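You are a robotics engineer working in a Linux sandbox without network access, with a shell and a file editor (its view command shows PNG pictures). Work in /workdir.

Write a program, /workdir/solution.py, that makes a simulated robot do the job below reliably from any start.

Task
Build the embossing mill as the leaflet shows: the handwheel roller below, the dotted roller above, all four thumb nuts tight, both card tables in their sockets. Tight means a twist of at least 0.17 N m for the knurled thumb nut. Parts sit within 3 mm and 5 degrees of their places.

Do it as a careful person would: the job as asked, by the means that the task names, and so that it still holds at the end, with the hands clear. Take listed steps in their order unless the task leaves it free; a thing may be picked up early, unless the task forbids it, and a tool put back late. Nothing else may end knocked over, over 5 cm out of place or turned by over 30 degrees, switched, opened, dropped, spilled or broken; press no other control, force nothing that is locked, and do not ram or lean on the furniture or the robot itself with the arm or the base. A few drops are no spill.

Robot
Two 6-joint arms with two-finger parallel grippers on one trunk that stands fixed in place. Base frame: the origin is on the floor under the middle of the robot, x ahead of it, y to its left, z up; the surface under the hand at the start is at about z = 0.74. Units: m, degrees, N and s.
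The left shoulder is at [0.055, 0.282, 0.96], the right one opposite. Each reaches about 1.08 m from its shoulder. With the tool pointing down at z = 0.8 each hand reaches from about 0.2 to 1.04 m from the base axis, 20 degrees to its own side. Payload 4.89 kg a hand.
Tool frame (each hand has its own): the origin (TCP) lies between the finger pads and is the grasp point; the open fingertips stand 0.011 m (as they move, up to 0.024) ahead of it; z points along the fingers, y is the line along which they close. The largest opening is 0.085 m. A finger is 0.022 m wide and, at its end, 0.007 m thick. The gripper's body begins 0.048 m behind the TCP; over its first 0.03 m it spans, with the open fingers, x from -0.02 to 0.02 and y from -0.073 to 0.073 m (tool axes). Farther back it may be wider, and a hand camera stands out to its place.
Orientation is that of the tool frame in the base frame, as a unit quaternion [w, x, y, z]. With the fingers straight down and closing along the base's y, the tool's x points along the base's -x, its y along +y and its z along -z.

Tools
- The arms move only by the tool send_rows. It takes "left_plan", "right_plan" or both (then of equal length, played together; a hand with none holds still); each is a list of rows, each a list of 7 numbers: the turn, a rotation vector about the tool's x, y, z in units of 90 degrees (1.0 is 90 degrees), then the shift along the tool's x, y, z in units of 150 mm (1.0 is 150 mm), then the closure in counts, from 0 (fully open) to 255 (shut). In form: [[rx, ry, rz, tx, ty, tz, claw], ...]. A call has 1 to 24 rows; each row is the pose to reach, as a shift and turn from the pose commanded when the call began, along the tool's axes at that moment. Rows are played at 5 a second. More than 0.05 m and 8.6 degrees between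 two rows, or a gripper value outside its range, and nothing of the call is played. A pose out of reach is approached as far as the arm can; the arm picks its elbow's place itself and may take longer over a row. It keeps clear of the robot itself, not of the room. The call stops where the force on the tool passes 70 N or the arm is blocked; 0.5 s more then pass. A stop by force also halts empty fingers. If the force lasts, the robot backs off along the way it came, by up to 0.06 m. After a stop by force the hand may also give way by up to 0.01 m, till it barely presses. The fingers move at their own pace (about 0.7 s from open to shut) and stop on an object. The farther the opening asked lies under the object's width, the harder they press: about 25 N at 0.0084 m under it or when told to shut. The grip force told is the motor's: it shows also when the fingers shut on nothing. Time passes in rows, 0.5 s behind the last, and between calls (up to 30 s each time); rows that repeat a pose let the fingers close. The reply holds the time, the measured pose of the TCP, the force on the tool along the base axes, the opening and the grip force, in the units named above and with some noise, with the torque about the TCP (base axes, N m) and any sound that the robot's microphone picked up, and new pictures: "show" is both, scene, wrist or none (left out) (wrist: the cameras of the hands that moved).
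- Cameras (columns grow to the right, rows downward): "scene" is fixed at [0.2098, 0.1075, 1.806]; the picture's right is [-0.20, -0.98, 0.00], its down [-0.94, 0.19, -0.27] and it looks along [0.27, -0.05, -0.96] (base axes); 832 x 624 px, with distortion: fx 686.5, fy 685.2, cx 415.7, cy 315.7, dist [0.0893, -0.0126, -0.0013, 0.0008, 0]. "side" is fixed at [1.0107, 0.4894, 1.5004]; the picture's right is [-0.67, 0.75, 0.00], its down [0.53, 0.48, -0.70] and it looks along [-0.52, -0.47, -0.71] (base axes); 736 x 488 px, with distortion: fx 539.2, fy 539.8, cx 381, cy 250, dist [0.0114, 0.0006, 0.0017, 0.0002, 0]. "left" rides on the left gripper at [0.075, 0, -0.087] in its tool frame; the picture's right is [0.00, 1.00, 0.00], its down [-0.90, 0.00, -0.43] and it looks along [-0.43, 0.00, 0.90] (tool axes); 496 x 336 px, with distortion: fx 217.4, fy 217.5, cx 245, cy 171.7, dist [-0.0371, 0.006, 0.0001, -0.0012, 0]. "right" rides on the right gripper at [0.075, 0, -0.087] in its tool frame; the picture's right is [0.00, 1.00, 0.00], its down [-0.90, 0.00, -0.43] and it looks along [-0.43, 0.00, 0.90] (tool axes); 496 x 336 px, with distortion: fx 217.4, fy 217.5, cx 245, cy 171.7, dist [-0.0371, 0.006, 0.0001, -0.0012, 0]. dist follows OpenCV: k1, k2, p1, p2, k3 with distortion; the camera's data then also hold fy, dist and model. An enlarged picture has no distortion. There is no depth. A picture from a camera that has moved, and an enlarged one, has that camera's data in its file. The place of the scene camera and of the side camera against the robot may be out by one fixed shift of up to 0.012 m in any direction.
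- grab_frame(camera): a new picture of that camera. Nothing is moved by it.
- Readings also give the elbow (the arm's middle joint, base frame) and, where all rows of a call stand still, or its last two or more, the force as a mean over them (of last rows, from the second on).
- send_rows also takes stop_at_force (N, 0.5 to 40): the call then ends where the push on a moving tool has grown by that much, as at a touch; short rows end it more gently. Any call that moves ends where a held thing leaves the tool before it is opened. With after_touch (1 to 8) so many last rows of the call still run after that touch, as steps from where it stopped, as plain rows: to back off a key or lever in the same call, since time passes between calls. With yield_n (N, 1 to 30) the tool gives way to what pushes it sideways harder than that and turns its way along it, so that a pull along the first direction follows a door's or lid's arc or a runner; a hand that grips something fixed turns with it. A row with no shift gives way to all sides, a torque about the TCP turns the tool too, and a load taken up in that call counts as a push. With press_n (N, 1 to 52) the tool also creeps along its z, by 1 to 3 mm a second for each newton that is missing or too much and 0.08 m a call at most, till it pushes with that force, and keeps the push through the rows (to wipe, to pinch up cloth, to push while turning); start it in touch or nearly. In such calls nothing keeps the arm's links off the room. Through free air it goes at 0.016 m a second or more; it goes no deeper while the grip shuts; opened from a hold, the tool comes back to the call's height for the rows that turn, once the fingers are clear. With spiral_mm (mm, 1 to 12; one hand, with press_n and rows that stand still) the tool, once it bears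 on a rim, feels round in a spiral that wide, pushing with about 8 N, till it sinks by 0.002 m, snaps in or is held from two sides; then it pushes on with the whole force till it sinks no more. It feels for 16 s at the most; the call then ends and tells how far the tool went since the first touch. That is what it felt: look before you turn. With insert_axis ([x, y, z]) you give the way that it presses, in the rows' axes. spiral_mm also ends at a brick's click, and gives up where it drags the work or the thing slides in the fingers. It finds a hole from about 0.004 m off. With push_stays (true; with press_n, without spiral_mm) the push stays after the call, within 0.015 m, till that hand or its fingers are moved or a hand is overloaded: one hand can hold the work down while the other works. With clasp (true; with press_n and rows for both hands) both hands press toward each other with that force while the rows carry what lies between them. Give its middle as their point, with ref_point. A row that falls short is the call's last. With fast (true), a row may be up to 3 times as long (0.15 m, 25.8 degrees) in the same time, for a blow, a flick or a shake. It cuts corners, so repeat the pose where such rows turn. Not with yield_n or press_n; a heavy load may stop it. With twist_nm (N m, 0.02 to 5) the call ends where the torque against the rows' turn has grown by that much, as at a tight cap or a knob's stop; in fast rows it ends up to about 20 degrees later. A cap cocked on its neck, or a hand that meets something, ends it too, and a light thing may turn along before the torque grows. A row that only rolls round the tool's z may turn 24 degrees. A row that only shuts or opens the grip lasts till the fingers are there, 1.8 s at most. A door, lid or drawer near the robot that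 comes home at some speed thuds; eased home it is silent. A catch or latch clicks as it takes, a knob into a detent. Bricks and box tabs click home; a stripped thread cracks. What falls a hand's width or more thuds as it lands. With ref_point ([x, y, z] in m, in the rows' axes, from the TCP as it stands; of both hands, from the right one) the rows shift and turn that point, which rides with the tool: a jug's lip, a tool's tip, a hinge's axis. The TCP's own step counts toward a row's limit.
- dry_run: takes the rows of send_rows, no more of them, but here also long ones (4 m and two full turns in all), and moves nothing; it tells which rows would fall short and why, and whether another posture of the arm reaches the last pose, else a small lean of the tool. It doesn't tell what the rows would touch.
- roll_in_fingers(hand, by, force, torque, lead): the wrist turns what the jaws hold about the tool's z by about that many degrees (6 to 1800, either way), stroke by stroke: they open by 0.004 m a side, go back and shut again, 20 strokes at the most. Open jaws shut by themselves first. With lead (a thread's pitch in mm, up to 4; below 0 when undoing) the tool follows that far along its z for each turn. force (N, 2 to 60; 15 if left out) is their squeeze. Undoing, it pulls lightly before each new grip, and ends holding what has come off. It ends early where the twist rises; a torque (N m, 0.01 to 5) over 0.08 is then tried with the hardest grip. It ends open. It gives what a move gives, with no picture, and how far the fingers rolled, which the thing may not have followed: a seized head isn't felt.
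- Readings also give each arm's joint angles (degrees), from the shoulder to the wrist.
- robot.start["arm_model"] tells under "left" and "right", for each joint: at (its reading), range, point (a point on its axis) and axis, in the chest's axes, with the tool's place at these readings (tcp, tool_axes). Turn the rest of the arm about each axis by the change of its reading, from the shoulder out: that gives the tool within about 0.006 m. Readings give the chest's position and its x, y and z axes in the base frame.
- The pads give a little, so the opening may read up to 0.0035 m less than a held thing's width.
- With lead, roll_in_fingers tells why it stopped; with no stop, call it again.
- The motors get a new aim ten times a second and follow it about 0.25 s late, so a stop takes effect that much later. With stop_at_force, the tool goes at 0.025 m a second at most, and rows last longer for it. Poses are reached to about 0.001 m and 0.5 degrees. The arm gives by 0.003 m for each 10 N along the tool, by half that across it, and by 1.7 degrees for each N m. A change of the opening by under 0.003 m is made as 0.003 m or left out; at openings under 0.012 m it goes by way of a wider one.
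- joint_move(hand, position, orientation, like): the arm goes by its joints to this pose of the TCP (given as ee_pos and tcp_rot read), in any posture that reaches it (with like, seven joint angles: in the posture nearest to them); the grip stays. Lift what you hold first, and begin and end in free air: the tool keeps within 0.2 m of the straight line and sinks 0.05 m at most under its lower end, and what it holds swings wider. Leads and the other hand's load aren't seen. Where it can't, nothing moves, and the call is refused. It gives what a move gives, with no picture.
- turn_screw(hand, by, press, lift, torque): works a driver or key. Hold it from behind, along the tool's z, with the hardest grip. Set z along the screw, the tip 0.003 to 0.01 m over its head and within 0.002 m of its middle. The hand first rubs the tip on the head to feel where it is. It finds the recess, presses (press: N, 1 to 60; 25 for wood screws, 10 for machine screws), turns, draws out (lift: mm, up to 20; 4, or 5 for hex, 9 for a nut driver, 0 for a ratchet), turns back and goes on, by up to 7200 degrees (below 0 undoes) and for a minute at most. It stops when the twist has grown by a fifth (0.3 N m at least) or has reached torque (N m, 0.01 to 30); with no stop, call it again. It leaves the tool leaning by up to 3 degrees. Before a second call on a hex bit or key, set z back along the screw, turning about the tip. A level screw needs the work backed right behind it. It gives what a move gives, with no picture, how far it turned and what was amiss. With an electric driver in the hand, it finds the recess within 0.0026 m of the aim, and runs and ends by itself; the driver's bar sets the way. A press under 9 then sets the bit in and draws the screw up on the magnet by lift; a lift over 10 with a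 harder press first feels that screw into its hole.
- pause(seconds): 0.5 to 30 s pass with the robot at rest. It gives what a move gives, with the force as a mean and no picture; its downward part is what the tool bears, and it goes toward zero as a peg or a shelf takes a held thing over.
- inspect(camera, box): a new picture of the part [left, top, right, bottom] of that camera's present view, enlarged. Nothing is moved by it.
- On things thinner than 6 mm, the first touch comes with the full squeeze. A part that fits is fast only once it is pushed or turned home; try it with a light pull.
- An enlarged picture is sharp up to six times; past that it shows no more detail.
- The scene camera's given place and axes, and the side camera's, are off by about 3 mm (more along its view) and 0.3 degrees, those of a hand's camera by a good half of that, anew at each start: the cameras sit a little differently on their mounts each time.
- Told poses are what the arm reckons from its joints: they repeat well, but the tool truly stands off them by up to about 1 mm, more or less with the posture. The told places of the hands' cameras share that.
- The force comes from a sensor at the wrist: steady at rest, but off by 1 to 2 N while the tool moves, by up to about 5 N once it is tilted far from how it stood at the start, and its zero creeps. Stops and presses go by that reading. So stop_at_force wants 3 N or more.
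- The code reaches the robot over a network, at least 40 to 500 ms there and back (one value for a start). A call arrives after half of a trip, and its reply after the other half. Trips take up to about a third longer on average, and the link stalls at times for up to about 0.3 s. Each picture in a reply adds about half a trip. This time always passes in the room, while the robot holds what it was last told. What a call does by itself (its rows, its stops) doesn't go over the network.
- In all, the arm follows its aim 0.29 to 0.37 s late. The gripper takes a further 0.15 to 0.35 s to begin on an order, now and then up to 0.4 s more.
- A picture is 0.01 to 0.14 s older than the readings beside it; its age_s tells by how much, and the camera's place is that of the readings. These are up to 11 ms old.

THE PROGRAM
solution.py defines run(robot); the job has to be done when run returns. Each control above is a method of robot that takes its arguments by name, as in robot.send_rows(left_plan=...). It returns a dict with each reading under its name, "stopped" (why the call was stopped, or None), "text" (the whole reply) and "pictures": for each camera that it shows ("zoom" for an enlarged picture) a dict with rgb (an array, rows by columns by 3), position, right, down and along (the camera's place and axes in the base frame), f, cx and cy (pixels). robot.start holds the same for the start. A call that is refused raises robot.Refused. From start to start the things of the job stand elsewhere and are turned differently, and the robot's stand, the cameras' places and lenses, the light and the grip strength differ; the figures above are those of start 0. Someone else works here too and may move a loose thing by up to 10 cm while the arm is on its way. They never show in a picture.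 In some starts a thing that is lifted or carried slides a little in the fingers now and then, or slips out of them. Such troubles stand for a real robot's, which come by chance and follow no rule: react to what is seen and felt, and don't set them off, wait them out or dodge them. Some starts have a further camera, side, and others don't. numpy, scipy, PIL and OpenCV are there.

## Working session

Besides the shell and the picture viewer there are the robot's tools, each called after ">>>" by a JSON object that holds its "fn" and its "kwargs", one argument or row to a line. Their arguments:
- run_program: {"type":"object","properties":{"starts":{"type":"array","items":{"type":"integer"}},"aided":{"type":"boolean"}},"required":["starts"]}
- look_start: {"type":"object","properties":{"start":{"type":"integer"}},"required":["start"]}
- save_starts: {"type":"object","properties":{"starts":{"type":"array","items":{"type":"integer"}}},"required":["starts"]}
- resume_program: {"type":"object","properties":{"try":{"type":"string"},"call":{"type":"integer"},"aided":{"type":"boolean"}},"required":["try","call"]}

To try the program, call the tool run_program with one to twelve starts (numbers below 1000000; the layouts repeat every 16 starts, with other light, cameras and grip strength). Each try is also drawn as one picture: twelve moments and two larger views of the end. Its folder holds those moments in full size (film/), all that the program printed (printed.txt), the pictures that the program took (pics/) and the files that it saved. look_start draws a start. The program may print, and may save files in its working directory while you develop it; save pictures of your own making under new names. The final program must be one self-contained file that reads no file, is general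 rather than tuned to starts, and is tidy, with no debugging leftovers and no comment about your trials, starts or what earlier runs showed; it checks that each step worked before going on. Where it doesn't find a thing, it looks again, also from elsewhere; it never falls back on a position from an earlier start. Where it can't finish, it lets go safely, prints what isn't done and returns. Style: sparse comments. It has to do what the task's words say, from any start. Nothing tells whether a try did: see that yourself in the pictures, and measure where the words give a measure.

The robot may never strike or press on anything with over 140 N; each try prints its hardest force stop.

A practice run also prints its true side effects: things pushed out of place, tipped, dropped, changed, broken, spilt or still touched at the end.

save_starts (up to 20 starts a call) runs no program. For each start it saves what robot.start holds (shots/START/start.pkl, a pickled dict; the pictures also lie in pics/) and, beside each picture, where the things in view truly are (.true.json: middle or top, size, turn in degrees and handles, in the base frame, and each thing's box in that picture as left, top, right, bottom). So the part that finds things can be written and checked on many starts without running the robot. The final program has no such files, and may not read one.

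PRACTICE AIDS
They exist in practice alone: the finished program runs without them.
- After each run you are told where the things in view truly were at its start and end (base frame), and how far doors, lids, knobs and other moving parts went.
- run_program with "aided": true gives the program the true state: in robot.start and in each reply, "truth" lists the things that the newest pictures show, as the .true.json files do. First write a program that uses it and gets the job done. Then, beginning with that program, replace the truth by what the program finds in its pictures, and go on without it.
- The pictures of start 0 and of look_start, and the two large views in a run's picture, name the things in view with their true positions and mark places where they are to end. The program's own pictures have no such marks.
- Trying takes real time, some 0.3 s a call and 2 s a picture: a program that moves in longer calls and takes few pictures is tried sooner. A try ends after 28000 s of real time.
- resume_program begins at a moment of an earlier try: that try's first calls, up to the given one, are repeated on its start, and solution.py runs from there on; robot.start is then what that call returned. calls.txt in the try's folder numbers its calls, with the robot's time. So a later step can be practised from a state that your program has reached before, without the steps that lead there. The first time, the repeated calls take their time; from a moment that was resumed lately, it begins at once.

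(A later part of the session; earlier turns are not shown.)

```bash
cd /workdir && sed -n '/fit_one thumb/,$p' runs/012_start129/log.txt | cut -c1-330 | awk 'NR<60'; echo ......; sed -n '/fit_one card/,$p' runs/012_start129/log.txt | grep -E "= plan|press|held|seen|fit " | cut -c1-330 | head -40
```

```text
 232    522  fit_one thumb nut 0.0000
 232    522   use right
 232    522   examine <thumb nut [-157.4 -289.7    6. ] z[-0.6  2.  57.3] h89.9 s0.72>
 233    526    - send r 9  [-108.5 -337.2  149.7] z[-11.8  12.1 -54.8] h44.6 w85.2 g0 [-0.3  0.  -0.4] 
 235    529    - send r 6  [-175.5 -271.4  162.4] z[ 12.8 -12.5 -54.4] h45.4 w85.2 g0 [ 0.9 -0.5 -0.2] 
 236    529   = examine <thumb nut [-158.  -288.7    6.1] z[-0.  -0.  57.3] h90.0 s0.65> cpu 1.3
 236    529   plan thumb nut [-158.  -288.7    6.1] z[-0.  -0.  57.3] h90.0 . . 0.0000
 236    529   = plan <cost 2 w22/38 at[-0.   0.  22.4] tilt0 goal [-28. -70.  93.] z[-0.   0.  57.3] h90.0> cpu 0.5
 236    529   pick <thumb nut [-158.  -288.7    6.1] z[-0.  -0.  57.3] h90.0 s0.65> <cost 2 w22/38 at[-0.   0.  22.4] tilt0 goal [-28. -70.  93.] z[-0.   0.  57.3] h90.0>
 237    534    - send r 8  [-158.  -288.   119.7] z[ -0.1  -0.2 -57.3] h89.7 w85.2 g0 [-0.1  0.5  0.4] 
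 238    536    - send r 3  [-158.8 -288.5   73.3] z[ -0.3   0.2 -57.3] h89.6 w38.4 g0 [ 0.  -0.5  0.2] 
 239    536      fit pick s0.60 d[ 0.9  0.1 -0.1] a0.0
 240    540    - send r 10 {'stop_at_force': 6} [-156.5 -288.7   28.7] z[  0.2   0.1 -57.3] h90.2 w38.4 g0 [ 0.4 -0.4  0.2] 
 241    542    - send r 1  [-156.5 -288.7   28.8] z[  0.2   0.1 -57.3] h90.2 w21.6 g31 [ 0.5 -0.4 -0.1] 
 242    544    - send r 5 {'stop_at_force': 18} [-156.5 -288.8   43.4] z[  0.2   0.1 -57.3] h90.2 w21.6 g31 [ 0.   0.  -1.1] 
 242    544   insert [-28.  -70.   86.5]
 243    546    - send r 5  [-156.9 -288.7  138.1] z[  0.2   0.1 -57.3] h90.2 w21.6 g30 [ 0.6  0.1 -0.2] 
 244    548    - send r 8  [-27.2 -69.8 136.3] z[  0.2   0.1 -57.3] h90.2 w21.6 g30 [-0.2 -0.4 -0.3] 
 244    548    aim [-28.  -70.   86.5]
 244    548     feel_load
 245    548        fit feel_load s0.77 d[-1.1 -1.2  1.9] a1.6
 245    548        fit feel_load s0.78 d[-1.4 -1.2  2.4] a1.7
 245    548        fit feel_load s0.78 d[-1.4 -1.2  2.4] a1.6
 245    548        fit feel_load s0.78 d[-1.4 -1.2  2.4] a1.7
 245    548     = feel_load . cpu 0.2
 245    548        held [ 1.7 -1.2 20.8] [ -0.4 178.7   0.8]
 246    548    = aim [-26.1 -68.6 107.3] z[ -1.3   0.5 -57.3] h90.2 cpu 0.3
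 247    552    - send r 3  [-25.7 -69.1 127. ] z[ -1.4   0.4 -57.3] h90.2 w21.6 g30 [ 0.4  0.9 -0.1] 
 247    552    aim [-28.  -70.   86.5]
 247    552     feel_load
 248    552        fit feel_load s0.77 d[-0.5  0.1 -0. ] a0.2
 248    552        fit feel_load s0.77 d[-0.5  0.1 -0.1] a1.6
 248    552        fit feel_load s0.78 d[-0.5  0.1 -0. ] a1.4
 248    552        fit feel_load s0.76 d[-0.4  0.1 -0.1] a1.9
 248    552     = feel_load . cpu 0.2
 248    552        held [ 2.2 -1.1 20.8] [ -0.4 178.8   1. ]
 249    552    = aim [-25.7 -68.8 107.3] z[ -1.2   0.6 -57.3] h90.2 cpu 0.2
 250    554    - send r 2  [-25.8 -69.1 123.8] z[ -1.4   0.4 -57.3] h90.2 w21.6 g30 [0.6 0.  0.2] 
 250    554    lower 0.8624 3
 251    561     - send r 2 {'press_n': 10, 'spiral_mm': 3} [-26.5 -69.4 114. ] z[ -0.7   0.8 -57.3] h89.7 w21.2 g30 [0.5 0.3 1.7] stopped in row 2 (right hand): it sank and bears again, or is held from two sides; the com the right tool went since the first touch: [-0.0002, -0.0002, -0.0004]
 251    561    = lower True cpu 0.0
 252    563    - send r 1  [-26.4 -69.4 114.1] z[ -0.7   0.8 -57.3] h89.7 w30.4 g0 [0.4 0.2 0.3] 
 253    565    - send r 4  [-26.6 -69.4 148.7] z[ -0.7   0.8 -57.3] h89.7 w30.4 g0 [ 0.9  0.1 -0.4] 
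 253    565   tighten [-28.  -70.   86.5]
 254    566    - send r 2  [-27.2 -70.1 146.9] z[  0.    0.1 -57.3] h89.7 w30.4 g0 [-0.4 -0.4 -1.1] 
 255    566      fit tighten s0.80 d[-2.4 -0.1  3.4] a0.0
 256    570    - send r 7 {'stop_at_force': 6} [-30.3 -70.6 117. ] z[  0.    0.1 -57.3] h89.7 w30.4 g0 [ 0.8 -0.3  0.4] 
 257    636    - roll r 0 {'by': 1200, 'force': 15, 'torque': 0.25, 'lead': 1.0} [-28.8 -68.9 115.3] z[  1.   -0.2 -57.3] h-29.6 w32.4 g0 [ 1.1 -0.1 -0.4]  fingers rolled: 1020.0 strokes: 7
 258    699    - roll r 0 {'by': 1200, 'force': 15, 'torque': 0.25, 'lead': 1.0} [-28.6 -69.2 113.8] z[  0.6  -0.3 -57.3] h-29.6 w32.4 g0 [ 0.6 -0.2 -0.2]  fingers rolled: 900.0 strokes: 6
 259    736    - roll r 0 {'by': 1200, 'force': 15, 'torque': 0.25, 'lead': 1.0} [-28.3 -68.9 113. ] z[  0.5  -0.3 -57.3] h130.2 w32.4 g0 [-0.3  0.6 -0.2] the twist at the wrist rose to the torque asked for fingers rolled: 252.0 strokes: 4 stopped: the twist at the wrist rose to the torque asked for
 260    737    - send r 1  [-28.3 -68.9 113. ] z[  0.5  -0.3 -57.3] h130.2 w41.6 g0 [-0.4  0.7 -0.3] 
 261    739    - send r 4  [-28.4 -68.9 148.1] z[  0.5  -0.3 -57.3] h130.2 w41.6 g0 [ 0.8  0.8 -0.7] 
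 261    739   = tighten True cpu 0.4
 262    741   - send r 2  [-28.3 -68.9 148.1] z[  0.5  -0.3 -57.3] h130.2 w41.6 g0 [ 0.7  0.5 -0.8] 
 262    741   seen_in_place thumb nut [-28.  -70.   86.5]
 263    741      fit seen_in_place s0.80 d[-1.6 -1.1  3.6] a1.6
 264    744    - send r 7  [ 39.3 -69.2 230.4] z[-16.7   0.1 -54.8] h90.1 w85.2 g0 [-0.2 -0.9 -0.8] 
 266    747    - send r 6  [-54.  -68.  243.2] z[ 17.6  -0.1 -54.5] h89.7 w85.2 g0 [1.6 0.2 0. ] 
 267    747      fit seen_in_place s0.68 d[-0.6 -0.5  0.3] a2.6
......
 373   1414   = plan <cost 13 w5/20 at[14.  54.  35.6] tilt0 goal [42.   0.  41.5] z[-0.  -0.  57.3] h90.0> cpu 2.5
 376   1426      fit pick s0.59 d[ 0.7  0.7 -0.7] a0.1
 382   1439        fit feel_load s0.59 d[-0.2  1.  -0.3] a0.8
 382   1439        fit feel_load s0.59 d[-0.1  0.9 -0.4] a0.8
 382   1439        fit feel_load s0.59 d[-0.1  0.9 -0.5] a0.8
 382   1439        fit feel_load s0.60 d[-0.1  0.9 -0.5] a0.9
 382   1439        held [ 14.5 -53.4  36.1] [   0.3 -179.4   -0.2]
 385   1443        fit feel_load s0.66 d[ 0.3 -0.3  0.1] a0.4
 385   1443        fit feel_load s0.66 d[ 0.4 -0.4 -0. ] a0.4
 385   1443        fit feel_load s0.66 d[ 0.3 -0.4 -0. ] a0.4
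 385   1443        fit feel_load s0.66 d[ 0.4 -0.4 -0.1] a0.6
 385   1443        held [ 14.2 -53.8  36. ] [   0.2 -179.8   -0.4]
 388   1466     - send l 2 {'press_n': 5, 'spiral_mm': 3} [57.6 54.8 75.6] z[  0.3  -0.7 -57.3] h89.0 w5.2 g31 [-0.3 -0.4  4.5]  the left tool went since the first touch: [0.0011, 0.0012, -0.0012]
 392   1473   seen_in_place card table [42.   0.  41.5]
 393   1473      fit seen_in_place s0.68 d[ 0.7 -0.5 -0.7] a0.8
 393   1473   = seen_in_place True cpu 0.1
 398   1483   = plan <cost 13 w5/20 at[14.  54.  35.6] tilt0 goal [-42.    0.   41.5] z[-0.   0.  57.3] h-90.0> cpu 1.7
 401   1493      fit pick s0.55 d[ 0.7 -0.3 -0. ] a0.1
 407   1506        fit feel_load s0.70 d[-0.4 -0.  -0.2] a0.6
 407   1506        fit feel_load s0.70 d[-0.3  0.2 -0.4] a0.6
 407   1506        fit feel_load s0.70 d[-0.3  0.  -0.4] a0.6
 407   1506        fit feel_load s0.70 d[-0.3  0.  -0.4] a0.6
 407   1506        held [-14.1  54.   35.5] [-179.4    0.1    0.3]
 410   1510        fit feel_load s0.63 d[-0.4  0.2 -0.3] a0.2
 410   1510        fit feel_load s0.63 d[-0.4 -0.  -0.3] a0.3
 410   1510        fit feel_load s0.63 d[-0.4  0.1 -0.3] a0.3
 410   1510        fit feel_load s0.63 d[-0.7 -0.5  0.3] a0.1
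 410   1510        held [-13.7  54.2  35.8] [-179.3   -0.1    0.6]
 413   1533     - send r 2 {'press_n': 5, 'spiral_mm': 3} [-55.6 -55.9  73.8] z[  0.5   3.1 -57.2] h89.3 w5.2 g30 [-0.5  2.2  5.1]  the right tool went since the first touch: [-0.0003, -0.002, -0.0015]
 417   1540   seen_in_place card table [-42.    0.   41.5]
 418   1540      fit seen_in_place s0.67 d[-0.   0.3 -0.4] a1.7
 418   1540   = seen_in_place True cpu 0.1
```

```bash
cd /workdir && ls -la --time-style=full-iso runs/012_start*/log.txt | cut -c30-; grep -n "TROUBLE fit_one" runs/012_start1{44,47,49,57}/log.txt | cut -c1-200; grep -B22 -m1 "held thing left" runs/012_start146/log.txt | cut -c1-200 | tail -14; grep -B8 -A1 -m1 "held thing left" runs/012_start144/log.txt | cut -c1-200;  grep -B8 -A1 -m1 "held thing left" runs/012_start147/log.txt | cut -c1-200
```

```text
6 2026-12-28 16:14:56.934777582 +0000 runs/012_start129/log.txt
7 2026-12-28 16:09:23.354765390 +0000 runs/012_start144/log.txt
0 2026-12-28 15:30:15.894679592 +0000 runs/012_start146/log.txt
7 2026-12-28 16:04:40.891716369 +0000 runs/012_start147/log.txt
0 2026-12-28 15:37:26.114695316 +0000 runs/012_start149/log.txt
3 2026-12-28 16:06:13.362758446 +0000 runs/012_start157/log.txt
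runs/012_start144/log.txt:103:  90    167   TROUBLE fit_one the lower block has moved
runs/012_start144/log.txt:195: 161    305   TROUBLE fit_one stopped in row 4 (right hand): the held thing left the tool; the commanded pose is now the measured one
runs/012_start144/log.txt:709: 459   1284   TROUBLE fit_one the thumb nut has moved
runs/012_start144/log.txt:737: 478   1336   TROUBLE fit_one there is no way to take the thumb nut
runs/012_start147/log.txt:108:  94    178   TROUBLE fit_one stopped in row 4 (left hand): the held thing left the tool; the commanded pose is now the measured one
runs/012_start147/log.txt:538: 323    738   TROUBLE fit_one the thumb nut isn't where it seemed to be
runs/012_start147/log.txt:671: 403   1179   TROUBLE fit_one the thumb nut isn't where it seemed to be
runs/012_start147/log.txt:698: 444   1258   TROUBLE fit_one the thumb nut has moved
runs/012_start149/log.txt:47:  40     69   TROUBLE fit_one the lower block has moved
runs/012_start149/log.txt:350: 204    380   TROUBLE fit_one the spacer block isn't on its place
runs/012_start149/log.txt:378: 243    453   TROUBLE fit_one the spacer block isn't where it seemed to be
runs/012_start149/log.txt:405: 281    521   TROUBLE fit_one the spacer block isn't where it seemed to be
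runs/012_start157/log.txt:493: 272    732   TROUBLE fit_one there is no way to take the thumb nut
runs/012_start157/log.txt:642: 360   1231   TROUBLE fit_one there is no way to take the thumb nut
runs/012_start157/log.txt:663: 399   1343   TROUBLE fit_one the thumb nut isn't where it seemed to be
runs/012_start157/log.txt:695: 420   1412   TROUBLE fit_one the thumb nut has moved
  36     62    - send l 6  [ 68.1 347.4 168.3] z[ 17.7   0.  -54.5] h90.0 w85.1 g0 [ 0.4 -1.   0.5] 
  37     62   = examine <lower block [ 95.  345.9  11.1] z[ 0.  -0.1 57.3] h-164.7 s0.78> cpu 1.5
  37     62   plan lower block [ 95.  345.9  11.1] z[ 0.  -0.1 57.3] h-164.7 . . 0.0000
  37     62   = plan <cost 1 w20/36 at[-0.   0.  18.5] tilt0 goal [ 0. 70. 28.] z[ 0.   0.  57.3] h-90.0> cpu 0.0
  37     62   pick <lower block [ 95.  345.9  11.1] z[ 0.  -0.1 57.3] h-164.7 s0.78> <cost 1 w20/36 at[-0.   0.  18.5] tilt0 goal [ 0. 70. 28.] z[ 0.   0.  57.3] h-90.0>
  38     66    - send l 11  [ 94.  346.1 119.4] z[ -0.   -0.  -57.3] h15.5 w85.1 g0 [-0.9 -0.8 -0.3] 
  39     68    - send l 3  [ 95.1 345.1  75. ] z[ -0.2   0.3 -57.3] h15.4 w36.3 g0 [-0.2  0.2  0.3] 
  40     68      fit pick s0.77 d[-0.1  0.5  0.5] a0.1
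  41     71    - send l 10 {'stop_at_force': 6} [ 95.6 346.4  30. ] z[ -0.2   0.3 -57.3] h15.5 w36.3 g0 [-0.8 -0.6  0.2] 
  42     72    - send l 1  [ 95.6 346.5  30. ] z[ -0.1  -0.1 -57.3] h14.9 w20.1 g32 [-0.3 -0.2  0.1] 
  43     74    - send l 5 {'stop_at_force': 18} [ 95.3 346.6  44.6] z[ -0.1  -0.1 -57.3] h14.9 w20.1 g32 [-0.3 -0.6 -3.7] 
  43     74   insert [ 0. 70. 28.]
  44     76    - send l 5  [ 94.8 346.2 138. ] z[ -0.1  -0.1 -57.3] h14.9 w20.1 g32 [-0.1 -0.5 -3.2] 
  45     77    - send l 11  [ 52.3 220.1 136.9] z[  0.3   0.  -57.3] h49.1 w9.2 g0 [-0.4  0.3 -0.1] stopped in row 5 (left hand): the held thing left the tool; the commanded pose is now the  heard: th
 154    290   pick <handwheel roller [-145.5 -114.8   27. ] z[ 0.1 -0.4 57.3] h90.3 s0.52> <cost 6 w26/42 at[ 0.   5.  16.2] tilt0 goal [-0.  0. 38.] z[ 0.  -0.  57.3] h90.0>
 155    296    - send r 13  [-144.8 -110.   120.2] z[ -0.2   0.6 -57.3] h0.3 w85.1 g0 [0.2 0.9 0.2] 
 156    298    - send r 2  [-145.8 -109.8   88. ] z[  0.2   0.  -57.3] h0.2 w42.5 g0 [ 0.5 -0.4  1. ] 
 157    298      fit pick s0.54 d[ 0.3  0.4 -0.5] a0.2
 158    301    - send r 11 {'stop_at_force': 6} [-145.8 -109.8   42.8] z[ -0.2   0.5 -57.3] h0.2 w42.5 g0 [0.1 0.4 0.5] 
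 159    302    - send r 1  [-145.1 -109.8   42.9] z[ -0.2   0.5 -57.3] h0.2 w25.9 g26 [2.6 1.2 0.7] 
 160    304    - send r 5 {'stop_at_force': 18} [-145.5 -109.7   57.9] z[ -0.3   0.6 -57.3] h0.2 w25.9 g27 [ 0.   0.2 -2.4] 
 160    304   insert [-0.  0. 38.]
 161    305    - send r 5  [-145.9 -109.9  138.4] z[ -0.2   0.5 -57.3] h0.2 w16.3 g0 [-0.4  0.1 -0.3] stopped in row 4 (right hand): the held thing left the tool; the commanded pose is now the
 161    305    TROUBLE insert stopped in row 4 (right hand): the held thing left the tool; the commanded pose is now the measured one
  87    163   pick <lower block [-76.5 291.2  11. ] z[-0.  -0.  57.3] h167.3 s0.76> <cost 2 w20/36 at[-0.   0.  18.5] tilt0 goal [ 0. 70. 28.] z[-0.   0.  57.3] h90.0>
  88    168    - send l 11  [-77.1 291.2 118.6] z[  0.2   0.2 -57.3] h167.4 w85.2 g0 [-0.7  0.2 -0.2] 
  89    170    - send l 3  [-76.3 291.5  74.9] z[ -0.1  -0.4 -57.3] h167.5 w36.0 g0 [-0.3  0.1  0.3] 
  90    170      fit pick s0.82 d[ 0.5  0.  -0.1] a0.0
  91    173    - send l 11 {'stop_at_force': 6} [-75.8 291.3  28.9] z[ -0.1   0.  -57.3] h167.5 w36.0 g0 [0.7 0.9 0.3] 
  92    174    - send l 1  [-75.8 291.3  28.9] z[ -0.1   0.  -57.3] h167.5 w20.0 g31 [ 0.5  0.6 -0.1] 
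  93    176    - send l 5 {'stop_at_force': 18} [-75.8 291.1  44.2] z[ -0.1   0.  -57.3] h167.5 w20.0 g32 [ 0.1  1.1 -3.1] 
  93    176   insert [ 0. 70. 28.]
  94    178    - send l 5  [-76.2 290.9 131.5] z[ -0.    0.1 -57.3] h167.5 w10.0 g0 [-0.4  0.5  0.3] stopped in row 4 (left hand): the held thing left the tool; the commanded pose is now the 
  94    178    TROUBLE insert stopped in row 4 (left hand): the held thing left the tool; the commanded pose is now the measured one
```

```bash
cd /workdir && sed -n 690,740p runs/012_start144/log.txt | cut -c1-190; echo; sed -n '528,560p;660,700p' runs/012_start147/log.txt | cut -c1-170
```

```text
 451   1270   - send l 2  [ 27.3 -69.8 147. ] z[  0.6  -0.6 -57.3] h74.7 w41.4 g0 [-0.1  0.2  0.4] 
 451   1270   seen_in_place thumb nut [ 28.  -70.   86.5]
 452   1270      fit seen_in_place s0.75 d[-0.6 -0.   1.4] a1.3
 452   1270   = seen_in_place True cpu 0.1
 452   1270  fit_one thumb nut 0.0000
 452   1270   use left
 452   1270   examine <thumb nut [-200.5  302.5   10.5] z[  0.4 -57.3   2.1] h90.2 s0.51>
 453   1273    - send l 13  [-153.6  349.7  152.9] z[-11.8 -11.8 -54.8] h135.2 w84.7 g0 [0.  0.6 0.3] 
 455   1276    - send l 6  [-218.3  283.9  167. ] z[ 12.3  12.7 -54.5] h135.2 w84.7 g0 [ 0.4 -0.2  0.6] 
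 456   1276   = examine <thumb nut [-198.6  298.7   -2.5] z[ -0.7 -57.    6. ] h-92.0 s0.46> cpu 1.4
 456   1276   plan thumb nut [-198.6  298.7   -2.5] z[ -0.7 -57.    6. ] h-92.0 . . 0.0000
 456   1276   = plan None cpu 1.0
 456   1276   plan thumb nut [-198.6  298.7   -2.5] z[ -0.7 -57.    6. ] h-92.0 . . 0.0000
 456   1276   = plan <cost 98 w22/38 at[ -0.  -28.7   4.6] tilt8 goal [ 20.  160.   12.7] z[-57.3  -0.    0.1] h155.2> cpu 1.8
 456   1276   pick <thumb nut [-198.6  298.7   -2.5] z[ -0.7 -57.    6. ] h-92.0 s0.46> <cost 98 w22/38 at[ -0.  -28.7   4.6] tilt8 goal [ 20.  160.   12.7] z[-57.3  -0.    0.1] h155.2>
 457   1282    - send l 7  [-198.5  295.1  120. ] z[ -0.3   1.4 -57.3] h179.4 w84.7 g0 [0.3 0.4 0. ] 
 458   1284    - send l 3  [-199.2  296.5   72.1] z[  0.    1.4 -57.3] h179.2 w37.7 g0 [0.  0.  0.2] 
 459   1284      fit pick s0.14 d[0.4 0.3 0. ] a0.7
 459   1284    TROUBLE pick the thumb nut has moved
 459   1284   TROUBLE fit_one the thumb nut has moved
 459   1284  clear_hand
 459   1284  survey
 460   1286   - send l 4  [-198.7  296.1  132.2] z[  0.    1.4 -57.3] h179.4 w37.7 g0 [-0.5  0.6  0.3] 
 461   1289   - send l 14  [179.6 517.4 351.1] z[ -0.3   0.2 -57.3] h89.7 w37.7 g0 [0.  0.7 0. ] 
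 469   1289      <card table [  52.3 -298.4   26.2] z[ 0.9 -1.  57.3] h-93.3 s0.61>
 469   1289      <card table [ 43.3 379.7  22.5] z[ 2.   0.2 57.3] h94.7 s0.58>
 469   1289      <thumb nut [  21.  -113.5   10.3] z[-1.1 57.1 -5. ] h86.2 s0.65>
 469   1289  fit_one thumb nut 4.0000
 469   1289   use right
 469   1289   examine <thumb nut [  21.2 -113.3   11.4] z[-0.9 57.1 -5.1] h86.7 s0.65>
 470   1304    - send r 10  [  89.7 -112.1  155. ] z[-16.7   0.2 -54.8] h90.0 w85.1 g0 [0.3 1.1 0.1] 
 472   1306    - send r 6  [  -5.1 -113.1  169. ] z[ 17.7  -0.2 -54.5] h89.9 w85.1 g0 [-0.6  0.4 -0.1] 
 473   1306   = examine <thumb nut [  8.9 -81.9  20.4] z[  0.5 -57.   -6.2] h91.3 s0.58> cpu 1.4
 473   1306   plan thumb nut [  8.9 -81.9  20.4] z[  0.5 -57.   -6.2] h91.3 . . 4.0000
 473   1306   = plan None cpu 5.9
 473   1306   plan thumb nut [  8.9 -81.9  20.4] z[  0.5 -57.   -6.2] h91.3 . . 4.0000
 473   1306   = plan None cpu 12.6
 473   1306   use left
 474   1330    - send r 11  [ 177.7 -381.1  349.5] z[ -0.1   0.4 -57.3] h89.8 w85.1 g0 [-0.3  0.6 -0.3] 
 474   1330   examine <thumb nut [  8.7 -82.2  19.4] z[  0.6 -57.   -6.3] h91.9 s0.58>
 475   1334    - send l 17  [ 78.  -82.8 161.6] z[-17.   -0.1 -54.7] h90.0 w85.1 g0 [ 0.4 -0.3  0.2] 
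 477   1336    - send l 6  [-16.8 -82.8 175.7] z[ 17.9   0.3 -54.4] h90.1 w85.1 g0 [-0.3 -0.4  1.4] 
 478   1336   = examine <thumb nut [ 11.8 -94.3  26.8] z[-1.4 57.3  0.1] h155.2 s0.47> cpu 1.3
 478   1336   plan thumb nut [ 11.8 -94.3  26.8] z[-1.4 57.3  0.1] h155.2 . . 4.0000
 478   1336   = plan None cpu 3.4
 478   1336   plan thumb nut [ 11.8 -94.3  26.8] z[-1.4 57.3  0.1] h155.2 . . 4.0000
 478   1336   = plan None cpu 29.6
 478   1336   TROUBLE fit_one there is no way to take the thumb nut
Traceback (most recent call last):
  File "solution.py", line 1310, in build
    self.fit_one(kind, min(4.0 * troubles, 12))

 316    730    - send r 7  [ 40.  -70.  229.8] z[-16.9   0.1 -54.8] h89.8 w85.2 g0 [-0.2  0.   0. ] 
 318    733    - send r 6  [-55.5 -69.7 243.6] z[ 18.1  -0.  -54.4] h89.9 w85.2 g0 [ 0.7  0.8 -0.5] 
 319    733      fit seen_in_place s0.68 d[-0.8 -0.6  1. ] a1.4
 319    733   = seen_in_place True cpu 0.2
 319    733  fit_one thumb nut 0.0000
 319    733   use right
 319    733   examine <thumb nut [   9.9 -458.9    2.6] z[56.9 -2.6 -5.9] h-1.4 s0.50>
 320    736    - send r 12  [  77.3 -460.   144.9] z[-17.2   0.2 -54.7] h89.8 w85.2 g0 [-0.5 -0.2  0. ] 
 322    738    - send r 6  [ -17.5 -458.7  158.9] z[ 17.9  -0.1 -54.4] h90.0 w85.2 g0 [ 0.8  1.2 -0.5] 
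 323    738    TROUBLE examine the thumb nut isn't where it seemed to be
 323    738   TROUBLE fit_one the thumb nut isn't where it seemed to be
 323    738  clear_hand
 323    738  survey
 324    741   - send r 7  [  76.4 -379.4  352.5] z[  0.2  -0.1 -57.3] h89.9 w85.2 g0 [ 0.1  0.1 -0.2] 
 332    741      <card table [ -76.6 -295.    25.7] z[-1.   4.2 57.1] h164.3 s0.66>
 332    741      <card table [ 49.6 315.7  26.1] z[ 4.5 -0.6 57.1] h-91.8 s0.62>
 332    741      <thumb nut [ 35.4 228.9   7.4] z[  4.3 -10.   56.3] h89.8 s0.66>
 332    741      <thumb nut [-127.7  234.2    7.7] z[ 4.1  1.2 57.1] h90.0 s0.63>
 332    741      <thumb nut [  35.1 -459.2    2.7] z[-56.9   4.7   4.3] h-2.7 s0.49>
 332    741  fit_one thumb nut 4.0000
 332    741   use left
 332    741   examine <thumb nut [ 36.9 228.5   7. ] z[  4.3 -10.   56.3] h89.8 s0.66>
 333    757    - send l 10  [104.  227.8 150.1] z[-16.9   0.1 -54.8] h89.8 w85.2 g0 [-1.1  0.3  1.7] 
 335    759    - send l 6  [ 10.5 228.4 163.3] z[ 17.7   0.1 -54.5] h89.8 w85.2 g0 [ 0.1  1.8 -1. ] 
 336    759   = examine <thumb nut [ 36.4 226.2   6.6] z[-0.  -0.  57.3] h90.0 s0.53> cpu 1.6
 336    759   plan thumb nut [ 36.4 226.2   6.6] z[-0.  -0.  57.3] h90.0 . . 4.0000
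 336    759   = plan <cost 3 w22/38 at[ 1.3  4.8 20.9] tilt0 goal [28. 70. 93.] z[-0.   0.  57.3] h15.0> cpu 0.4
 336    759   pick <thumb nut [ 36.4 226.2   6.6] z[-0.  -0.  57.3] h90.0 s0.53> <cost 3 w22/38 at[ 1.3  4.8 20.9] tilt0 goal [28. 70. 93.] z[-0.   0.  57.3] h15.0>
 337    764    - send l 11  [ 37.8 231.  118.8] z[ -0.    0.3 -57.3] h164.9 w85.2 g0 [-0.6  0.8  0.1] 
 338    766    - send l 3  [ 38.1 231.2  72.5] z[  0.5  -0.2 -57.3] h164.9 w38.0 g0 [-0.5  0.4  0.4] 
 339    766      fit pick s0.57 d[ 0.9 -0.5  0.2] a0.0
 340    770    - send l 10 {'stop_at_force': 6} [ 38.5 230.2  27.6] z[ -0.1  -0.2 -57.3] h165.3 w38.0 g0 [-1.2  0.9  0.3] 
 341    771    - send l 1  [ 38.5 230.2  27.6] z[ -0.1  -0.2 -57.3] h165.3 w21.2 g28 [-1.5  0.9  0.2] 
 395   1168    - send l 4  [ 40.5  69.2 229.3] z[-16.9   0.2 -54.8] h90.0 w84.8 g0 [-1.7 -0.6  0.8] 
 397   1170    - send l 6  [-54.4  70.2 242.5] z[ 17.8  -0.  -54.5] h89.9 w84.8 g0 [ 0.  1. -1.] 
 398   1170      fit seen_in_place s0.65 d[ 0.1 -0.5  0.3] a1.1
 398   1170   = seen_in_place True cpu 0.2
 398   1170  fit_one thumb nut 4.0000
 398   1170   use right
 399   1174    - send l 14  [ 80.2 519.8 351.2] z[  0.   -0.3 -57.3] h89.6 w84.8 g0 [-0.3  0.4  0.3] 
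 399   1174   examine <thumb nut [  35.1 -459.2    2.7] z[-56.9   4.7   4.3] h-2.7 s0.49>
 400   1177    - send r 7  [ 102.8 -459.2  146.1] z[-16.5   0.4 -54.9] h89.9 w85.2 g0 [-0.2 -0.4  0. ] 
 402   1179    - send r 6  [   7.7 -459.1  159.8] z[ 17.7  -0.4 -54.5] h89.7 w85.2 g0 [ 0.6  0.5 -0.6] 
 403   1179    TROUBLE examine the thumb nut isn't where it seemed to be
 403   1179   TROUBLE fit_one the thumb nut isn't where it seemed to be
 403   1179  clear_hand
 403   1179  survey
 404   1182   - send r 7  [  77.1 -379.3  351.4] z[  0.1   0.  -57.3] h90.2 w85.2 g0 [ 0.3  0.  -0.7] 
 412   1182   use right
 413   1197   - send r 9  [  -6.6 -109.8  280.2] z[-11.8   0.3 -56.1] h90.0 w85.2 g0 [ 0.5 -0.7 -0.1] 
 419   1202   - send r 7  [  -8.3 -320.1  279.8] z[-12.2  -0.  -56. ] h89.6 w85.2 g0 [ 0.2  0.3 -0.5] 
 424   1202   use left
 425   1206    - send r 5  [  77.8 -379.3  352.1] z[  0.   -0.1 -57.3] h90.0 w85.2 g0 [ 0.  -0.2 -0.3] 
 426   1210   - send l 12  [ -3.6 109.6 277.1] z[-11.8   0.4 -56.1] h89.9 w84.8 g0 [-1.   0.6  1.4] 
 432   1214   - send l 7  [ -3.4 319.4 277.9] z[-11.7  -0.1 -56.1] h90.1 w84.8 g0 [-1.2  0.2  0.4] 
 437   1214      <card table [ -74.6 -294.9   24.4] z[-2.5  0.7 57.2] h163.9 s0.67>
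 437   1214      <card table [ 51.2 315.3  25.7] z[ 4.6 -0.6 57.1] h-91.9 s0.62>
 437   1214      <thumb nut [-201.5  299.7   10.3] z[  0.2 -57.2   3.7] h89.5 s0.54>
 437   1214  fit_one thumb nut 8.0000
 437   1214   use left
 437   1214   examine <thumb nut [-201.5  299.7   10.3] z[  0.2 -57.2   3.7] h89.5 s0.54>
 438   1248    - send l 6  [-134.4  299.6  153.8] z[-16.7  -0.  -54.8] h89.7 w84.8 g0 [-1.   0.   0.7] 
 440   1250    - send l 6  [-227.8  299.9  166.8] z[ 17.7  -0.  -54.5] h89.7 w84.8 g0 [-0.6  1.7 -0.8] 
 441   1250   = examine <thumb nut [-205.3  312.7    2.7] z[ 0.6 57.2  3. ] h88.9 s0.58> cpu 1.4
 441   1250   plan thumb nut [-205.3  312.7    2.7] z[ 0.6 57.2  3. ] h88.9 . . 8.0000
 441   1250   = plan <cost 48 w22/38 at[ -0.  -25.7  13.5] tilt60 goal [ 28. -70.  93.] z[-0.   0.  57.3] h-0.0> cpu 0.8
 441   1250   pick <thumb nut [-205.3  312.7    2.7] z[ 0.6 57.2  3. ] h88.9 s0.58> <cost 48 w22/38 at[ -0.  -25.7  13.5] tilt60 goal [ 28. -70.  93.] z[-0.   0.  57.3] h
 442   1256    - send l 14  [-205.4  345.4  122.8] z[ -0.3 -26.1 -51. ] h179.5 w84.8 g0 [-1.9  0.9 -0.1] 
 443   1258    - send l 3  [-205.3  345.3   69.1] z[ -0.2 -25.7 -51.2] h179.3 w38.0 g0 [-1.2  0.2 -0.3] 
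 444   1258      fit pick s0.24 d[ 0.2  1.2 -0.3] a0.3
 444   1258    TROUBLE pick the thumb nut has moved
 444   1258   TROUBLE fit_one the thumb nut has moved
Traceback (most recent call last):
  File "solution.py", line 1310, in build
```

```bash
cd /workdir && sed -n '476,520p;628,696p' runs/012_start157/log.txt | cut -c1-170; sed -n '325,352p' runs/012_start149/log.txt | cut -c1-170
```

```text
 263    717    - roll r 0 {'by': 1200, 'force': 15, 'torque': 0.25, 'lead': 1.0} [ 28.1 -70.3 112.7] z[ -1.1   0.2 -57.3] h144.2 w32.4 g0 [ 0.5  1.2 -0.8] the twist at th
 264    718    - send r 1  [ 28.1 -70.3 112.7] z[ -1.1   0.2 -57.3] h144.2 w41.6 g0 [ 0.3  1.2 -0.9] 
 265    720    - send r 4  [ 29.  -70.9 147.7] z[ -1.1   0.2 -57.3] h144.2 w41.6 g0 [-0.4  0.9 -1. ] 
 265    720   = tighten True cpu 0.3
 266    722   - send r 2  [ 29.  -70.9 147.6] z[ -1.1   0.2 -57.3] h144.2 w41.6 g0 [-0.3  0.9 -0.9] 
 266    722   seen_in_place thumb nut [ 28.  -70.   86.5]
 267    722      fit seen_in_place s0.83 d[-0.6 -1.6  3.5] a1.2
 268    726    - send r 14  [  74.8 -118.2  230.3] z[-11.7  11.9 -54.8] h44.6 w85.1 g0 [ 0.9  1.6 -0.9] 
 270    729    - send r 6  [  8.6 -50.8 243.1] z[ 12.6 -12.5 -54.5] h45.3 w85.1 g0 [-0.5  1.1 -0.1] 
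 271    729      fit seen_in_place s0.62 d[ 0.2  0.2 -0.2] a1.6
 271    729   = seen_in_place True cpu 0.2
 271    729  fit_one thumb nut 0.0000
 271    729   use right
 271    729   examine <thumb nut [ -15.7 -476.9    1.4] z[-53.3  20.7   3.2] h-20.2 s0.50>
 271    729   use left
 272    732    - send r 10  [  78.1 -380.9  350. ] z[  0.1   0.1 -57.3] h90.2 w85.1 g0 [-0.9  1.5 -0.6] 
 272    732   examine <thumb nut [ -15.4 -476.7    0.6] z[-53.3  20.7   3.3] h-20.4 s0.50>
 272    732   TROUBLE fit_one there is no way to take the thumb nut
 272    732  clear_hand
 272    732  survey
 280    732      <card table [ -73.3 -421.3    9.9] z[-26.6 -44.7  24.1] h-31.3 s0.61>
 280    732      <card table [ 88.4 392.7  16.4] z[ 0.1 14.7 55.4] h-100.8 s0.53>
 280    732      <thumb nut [ 97.  128.    5.8] z[ 1.8 -9.6 56.5] h89.8 s0.71>
 280    732      <thumb nut [-21.2 391.9   2.9] z[-1.2 -1.  57.3] h90.0 s0.66>
 280    732      <thumb nut [ 13.2 -93.1  30.4] z[ 3.6 57.1 -2.3] h84.8 s0.54>
 280    732  fit_one thumb nut 4.0000
 280    732   use left
 280    732   examine <thumb nut [-21.2 391.9   2.9] z[-1.2 -1.  57.3] h90.0 s0.66>
 281    751    - send l 8  [ 47.6 392.  146.3] z[-16.7  -0.  -54.8] h90.3 w85.1 g0 [1.1 0.7 0.8] 
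 283    754    - send l 6  [-47.3 392.  159.6] z[ 17.7   0.1 -54.5] h89.8 w85.1 g0 [ 0.6 -0.5 -1.5] 
 284    754   = examine <thumb nut [-23.6 393.5  -2.1] z[ 0.  -0.  57.3] h90.0 s0.59> cpu 1.4
 284    754   plan thumb nut [-23.6 393.5  -2.1] z[ 0.  -0.  57.3] h90.0 . . 4.0000
 284    754   = plan <cost 4 w22/38 at[ 0.   5.  20.9] tilt0 goal [28. 70. 93.] z[-0.  -0.  57.3] h180.0> cpu 0.2
 284    754   pick <thumb nut [-23.6 393.5  -2.1] z[ 0.  -0.  57.3] h90.0 s0.59> <cost 4 w22/38 at[ 0.   5.  20.9] tilt0 goal [28. 70. 93.] z[-0.  -0.  57.3] h180.0>
 285    760    - send l 13  [-23.9 398.5 118.7] z[ -0.    0.  -57.3] h0.2 w85.1 g0 [ 0.6  0.4 -0.4] 
 286    762    - send l 3  [-23.7 398.4  64.7] z[ -0.3  -0.  -57.3] h-0.1 w38.0 g0 [ 0.  -0.3  0.3] 
 287    762      fit pick s0.57 d[ 0.2 -0.1 -0.5] a0.0
 288    766    - send l 11 {'stop_at_force': 6} [-23.2 398.2  17.7] z[  0.2  -0.2 -57.3] h-0.1 w38.0 g0 [ 0.7 -0.9  0.5] 
 289    768    - send l 1  [-23.2 398.2  17.8] z[  0.2  -0.2 -57.3] h-0.1 w22.0 g34 [ 0.6 -1.1  0.6] 
 290    770    - send l 5 {'stop_at_force': 18} [-23.  397.8  32.9] z[  0.2  -0.2 -57.3] h-0.1 w22.0 g34 [ 0.   0.3 -0.3] 
 290    770   insert [28.  70.  86.5]
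 291    772    - send l 5  [-23.1 397.9 135.2] z[  0.2  -0.2 -57.3] h-0.1 w22.0 g34 [ 0.3 -0.6 -1. ] 
 292    775    - send l 13  [ 23.6  69.7 133.8] z[  0.2   0.4 -57.3] h90.0 w22.0 g34 [ 0.   0.5 -0.3] 
 292    775    aim [28.  70.  86.5]
 292    775     feel_load
 355   1190   plan thumb nut [  16.4 -107.7   27.4] z[-57.2   0.    2.7] h179.9 . . 4.0000
 355   1190   = plan None cpu 13.8
 355   1190   plan thumb nut [  16.4 -107.7   27.4] z[-57.2   0.    2.7] h179.9 . . 4.0000
 355   1190   = plan None cpu 42.3
 355   1190   use left
 356   1223    - send r 10  [  77.7 -379.9  351.6] z[ -0.2   0.1 -57.3] h90.2 w85.1 g0 [-1.4  1.7 -1.5] 
 356   1223   examine <thumb nut [  17.  -107.6   26.8] z[-57.2   0.1   2.7] h179.1 s0.60>
 357   1228    - send l 17  [ 67.  -59.7 167.5] z[-11.9 -11.5 -54.8] h135.2 w85.1 g0 [0.  0.4 0.8] 
 359   1231    - send l 6  [  -1.9 -125.6  183.9] z[ 12.6  12.6 -54.5] h134.8 w85.1 g0 [ 0.8  0.2 -0.6] 
 360   1231   = examine <thumb nut [  -1.8 -105.7   11. ] z[ 6.9 53.1 20.5] h82.7 s0.76> cpu 1.2
 360   1231   plan thumb nut [  -1.8 -105.7   11. ] z[ 6.9 53.1 20.5] h82.7 . . 4.0000
 360   1231   = plan None cpu 6.7
 360   1231   plan thumb nut [  -1.8 -105.7   11. ] z[ 6.9 53.1 20.5] h82.7 . . 4.0000
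 360   1231   = plan None cpu 17.6
 360   1231   TROUBLE fit_one there is no way to take the thumb nut
 360   1231  clear_hand
 360   1231  survey
 361   1262   - send l 18  [ 76.2 520.9 349.3] z[ -0.3  -0.2 -57.3] h90.5 w85.1 g0 [-0.2 -1.  -0.5] 
 369   1262   use left
 370   1281   - send l 12  [ -6.5 110.  277.6] z[-11.7   0.  -56.1] h89.9 w85.1 g0 [ 0.2  0.  -0.2] 
 376   1288   - send l 7  [ -3.8 320.6 279.9] z[-12.   0. -56.] h89.9 w85.1 g0 [ 0.6 -1.2 -0.2] 
 381   1288   use right
 382   1294    - send l 7  [ 78.  519.5 350.8] z[ -0.    0.2 -57.3] h89.9 w85.1 g0 [ 1.  -1.4 -1.3] 
 383   1296   - send r 9  [  -5.1 -109.4  278.4] z[-11.8  -0.1 -56.1] h89.8 w85.1 g0 [-0.4  1.3 -0.5] 
 389   1302   - send r 7  [  -4.7 -320.9  280.2] z[-11.7  -0.3 -56.1] h90.2 w85.1 g0 [-0.1  1.  -1.1] 
 394   1302      <card table [ -73.3 -421.6   11. ] z[-26.6 -44.7  24. ] h-30.6 s0.62>
 394   1302      <card table [ 87.6 392.6  19.1] z[ 0.8 14.3 55.5] h-99.6 s0.54>
 394   1302      <thumb nut [44.1 59.  25.5] z[-4.9 -3.4 57. ] h90.2 s0.65>
 394   1302  fit_one thumb nut 8.0000
 394   1302   use left
 395   1337    - send r 5  [  78.3 -380.3  351.2] z[  0.    0.1 -57.3] h90.3 w85.1 g0 [-0.5  1.9 -1.4] 
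 395   1337   examine <thumb nut [44.9 59.1 25. ] z[-4.9 -3.4 57. ] h90.1 s0.65>
 396   1341    - send l 13  [ 94.  107.1 168.3] z[-12.  -11.8 -54.8] h135.1 w85.1 g0 [ 0.3 -0.8  0.1] 
 398   1343    - send l 6  [ 26.4  40.3 181.4] z[ 12.7  12.5 -54.5] h135.0 w85.1 g0 [ 1.8 -1.2 -0.5] 
 399   1343    TROUBLE examine the thumb nut isn't where it seemed to be
 399   1343   TROUBLE fit_one the thumb nut isn't where it seemed to be
 399   1343  clear_hand
 399   1343  survey
 400   1349   - send l 14  [ 78.1 519.3 351.5] z[ -0.3  -0.2 -57.3] h90.1 w85.1 g0 [ 0.6 -0.9  0.1] 
 408   1349      <card table [ -72.9 -421.2   10.7] z[-26.6 -44.7  24. ] h-30.7 s0.61>
 408   1349      <card table [ 88.6 392.8  18.3] z[ 0.9 14.2 55.5] h-99.6 s0.53>
 408   1349      <thumb nut [-12.8 -91.3  28.5] z[ -0.5 -57.2   2.8] h89.4 s0.53>
 408   1349  fit_one thumb nut 12.0000
 408   1349   use right
 408   1349   examine <thumb nut [-13.4 -91.4  29.1] z[ -0.5 -57.2   2.9] h90.7 s0.53>
 409   1366    - send r 10  [ 54.5 -91.  171.9] z[-16.6  -0.4 -54.8] h90.1 w85.1 g0 [ 0.   0.1 -1. ] 
 411   1369    - send r 6  [-41.3 -92.3 186.4] z[ 17.6   0.4 -54.5] h90.0 w85.1 g0 [-0.8  1.8 -1.1] 
 412   1369   = examine <thumb nut [ -0.7 -93.9   8.7] z[-0.6 57.3  0. ] h8.0 s0.54> cpu 1.3
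 412   1369   plan thumb nut [ -0.7 -93.9   8.7] z[-0.6 57.3  0. ] h8.0 . . 12.0000
 412   1369   = plan None cpu 0.8
 412   1369   plan thumb nut [ -0.7 -93.9   8.7] z[-0.6 57.3  0. ] h8.0 . . 12.0000
 412   1369   = plan None cpu 4.0
 412   1369   use left
 413   1378    - send r 10  [  77.5 -380.7  351.6] z[ -0.1   0.  -57.3] h90.0 w85.1 g0 [-1.1  1.8 -0.5] 
 413   1378   examine <thumb nut [ -0.  -93.8   8.1] z[-0.6 57.3  0. ] h129.2 s0.54>
 414   1383    - send l 16  [ 47.8 -44.7 148. ] z[-11.9 -11.6 -54.8] h135.1 w85.1 g0 [ 0.4 -0.4 -0.6] 
 416   1385    - send l 6  [ -18.2 -111.6  164.6] z[ 12.5  12.4 -54.5] h135.0 w85.1 g0 [ 1.5 -0.4 -0.6] 
 417   1385   = examine <thumb nut [  -2.  -107.1   13.4] z[ -3.1 -54.2 -18.4] h86.8 s0.72> cpu 1.3
 417   1385   plan thumb nut [  -2.  -107.1   13.4] z[ -3.1 -54.2 -18.4] h86.8 . . 12.0000
 417   1385   = plan None cpu 1.7
 417   1385   plan thumb nut [  -2.  -107.1   13.4] z[ -3.1 -54.2 -18.4] h86.8 . . 12.0000
 417   1385   = plan <cost 128 w22/31 at[ 14.3 -24.9   4.6] tilt31 goal [ -20.  -240.    12.7] z[-57.3  -0.    0. ] h129.2> cpu 18.9
 417   1385   pick <thumb nut [  -2.  -107.1   13.4] z[ -3.1 -54.2 -18.4] h86.8 s0.72> <cost 128 w22/31 at[ 14.3 -24.9   4.6] tilt31 goal [ -20.  -240.    12.7] z[-57.3  
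 418   1410    - send l 7  [ -40.6 -134.9  144.3] z[ 29.8  21.2 -44.1] h166.1 w85.1 g0 [ 2.3 -1.5 -0.9] 
 419   1412    - send l 3  [ -40.2 -135.3   70. ] z[ 29.6  21.3 -44.1] h166.1 w30.4 g0 [ 1.4 -1.  -0.8] 
 420   1412      fit pick s0.09 d[-0.9  0.2 -0.2] a0.8
 420   1412    TROUBLE pick the thumb nut has moved
 420   1412   TROUBLE fit_one the thumb nut has moved
Traceback (most recent call last):
```

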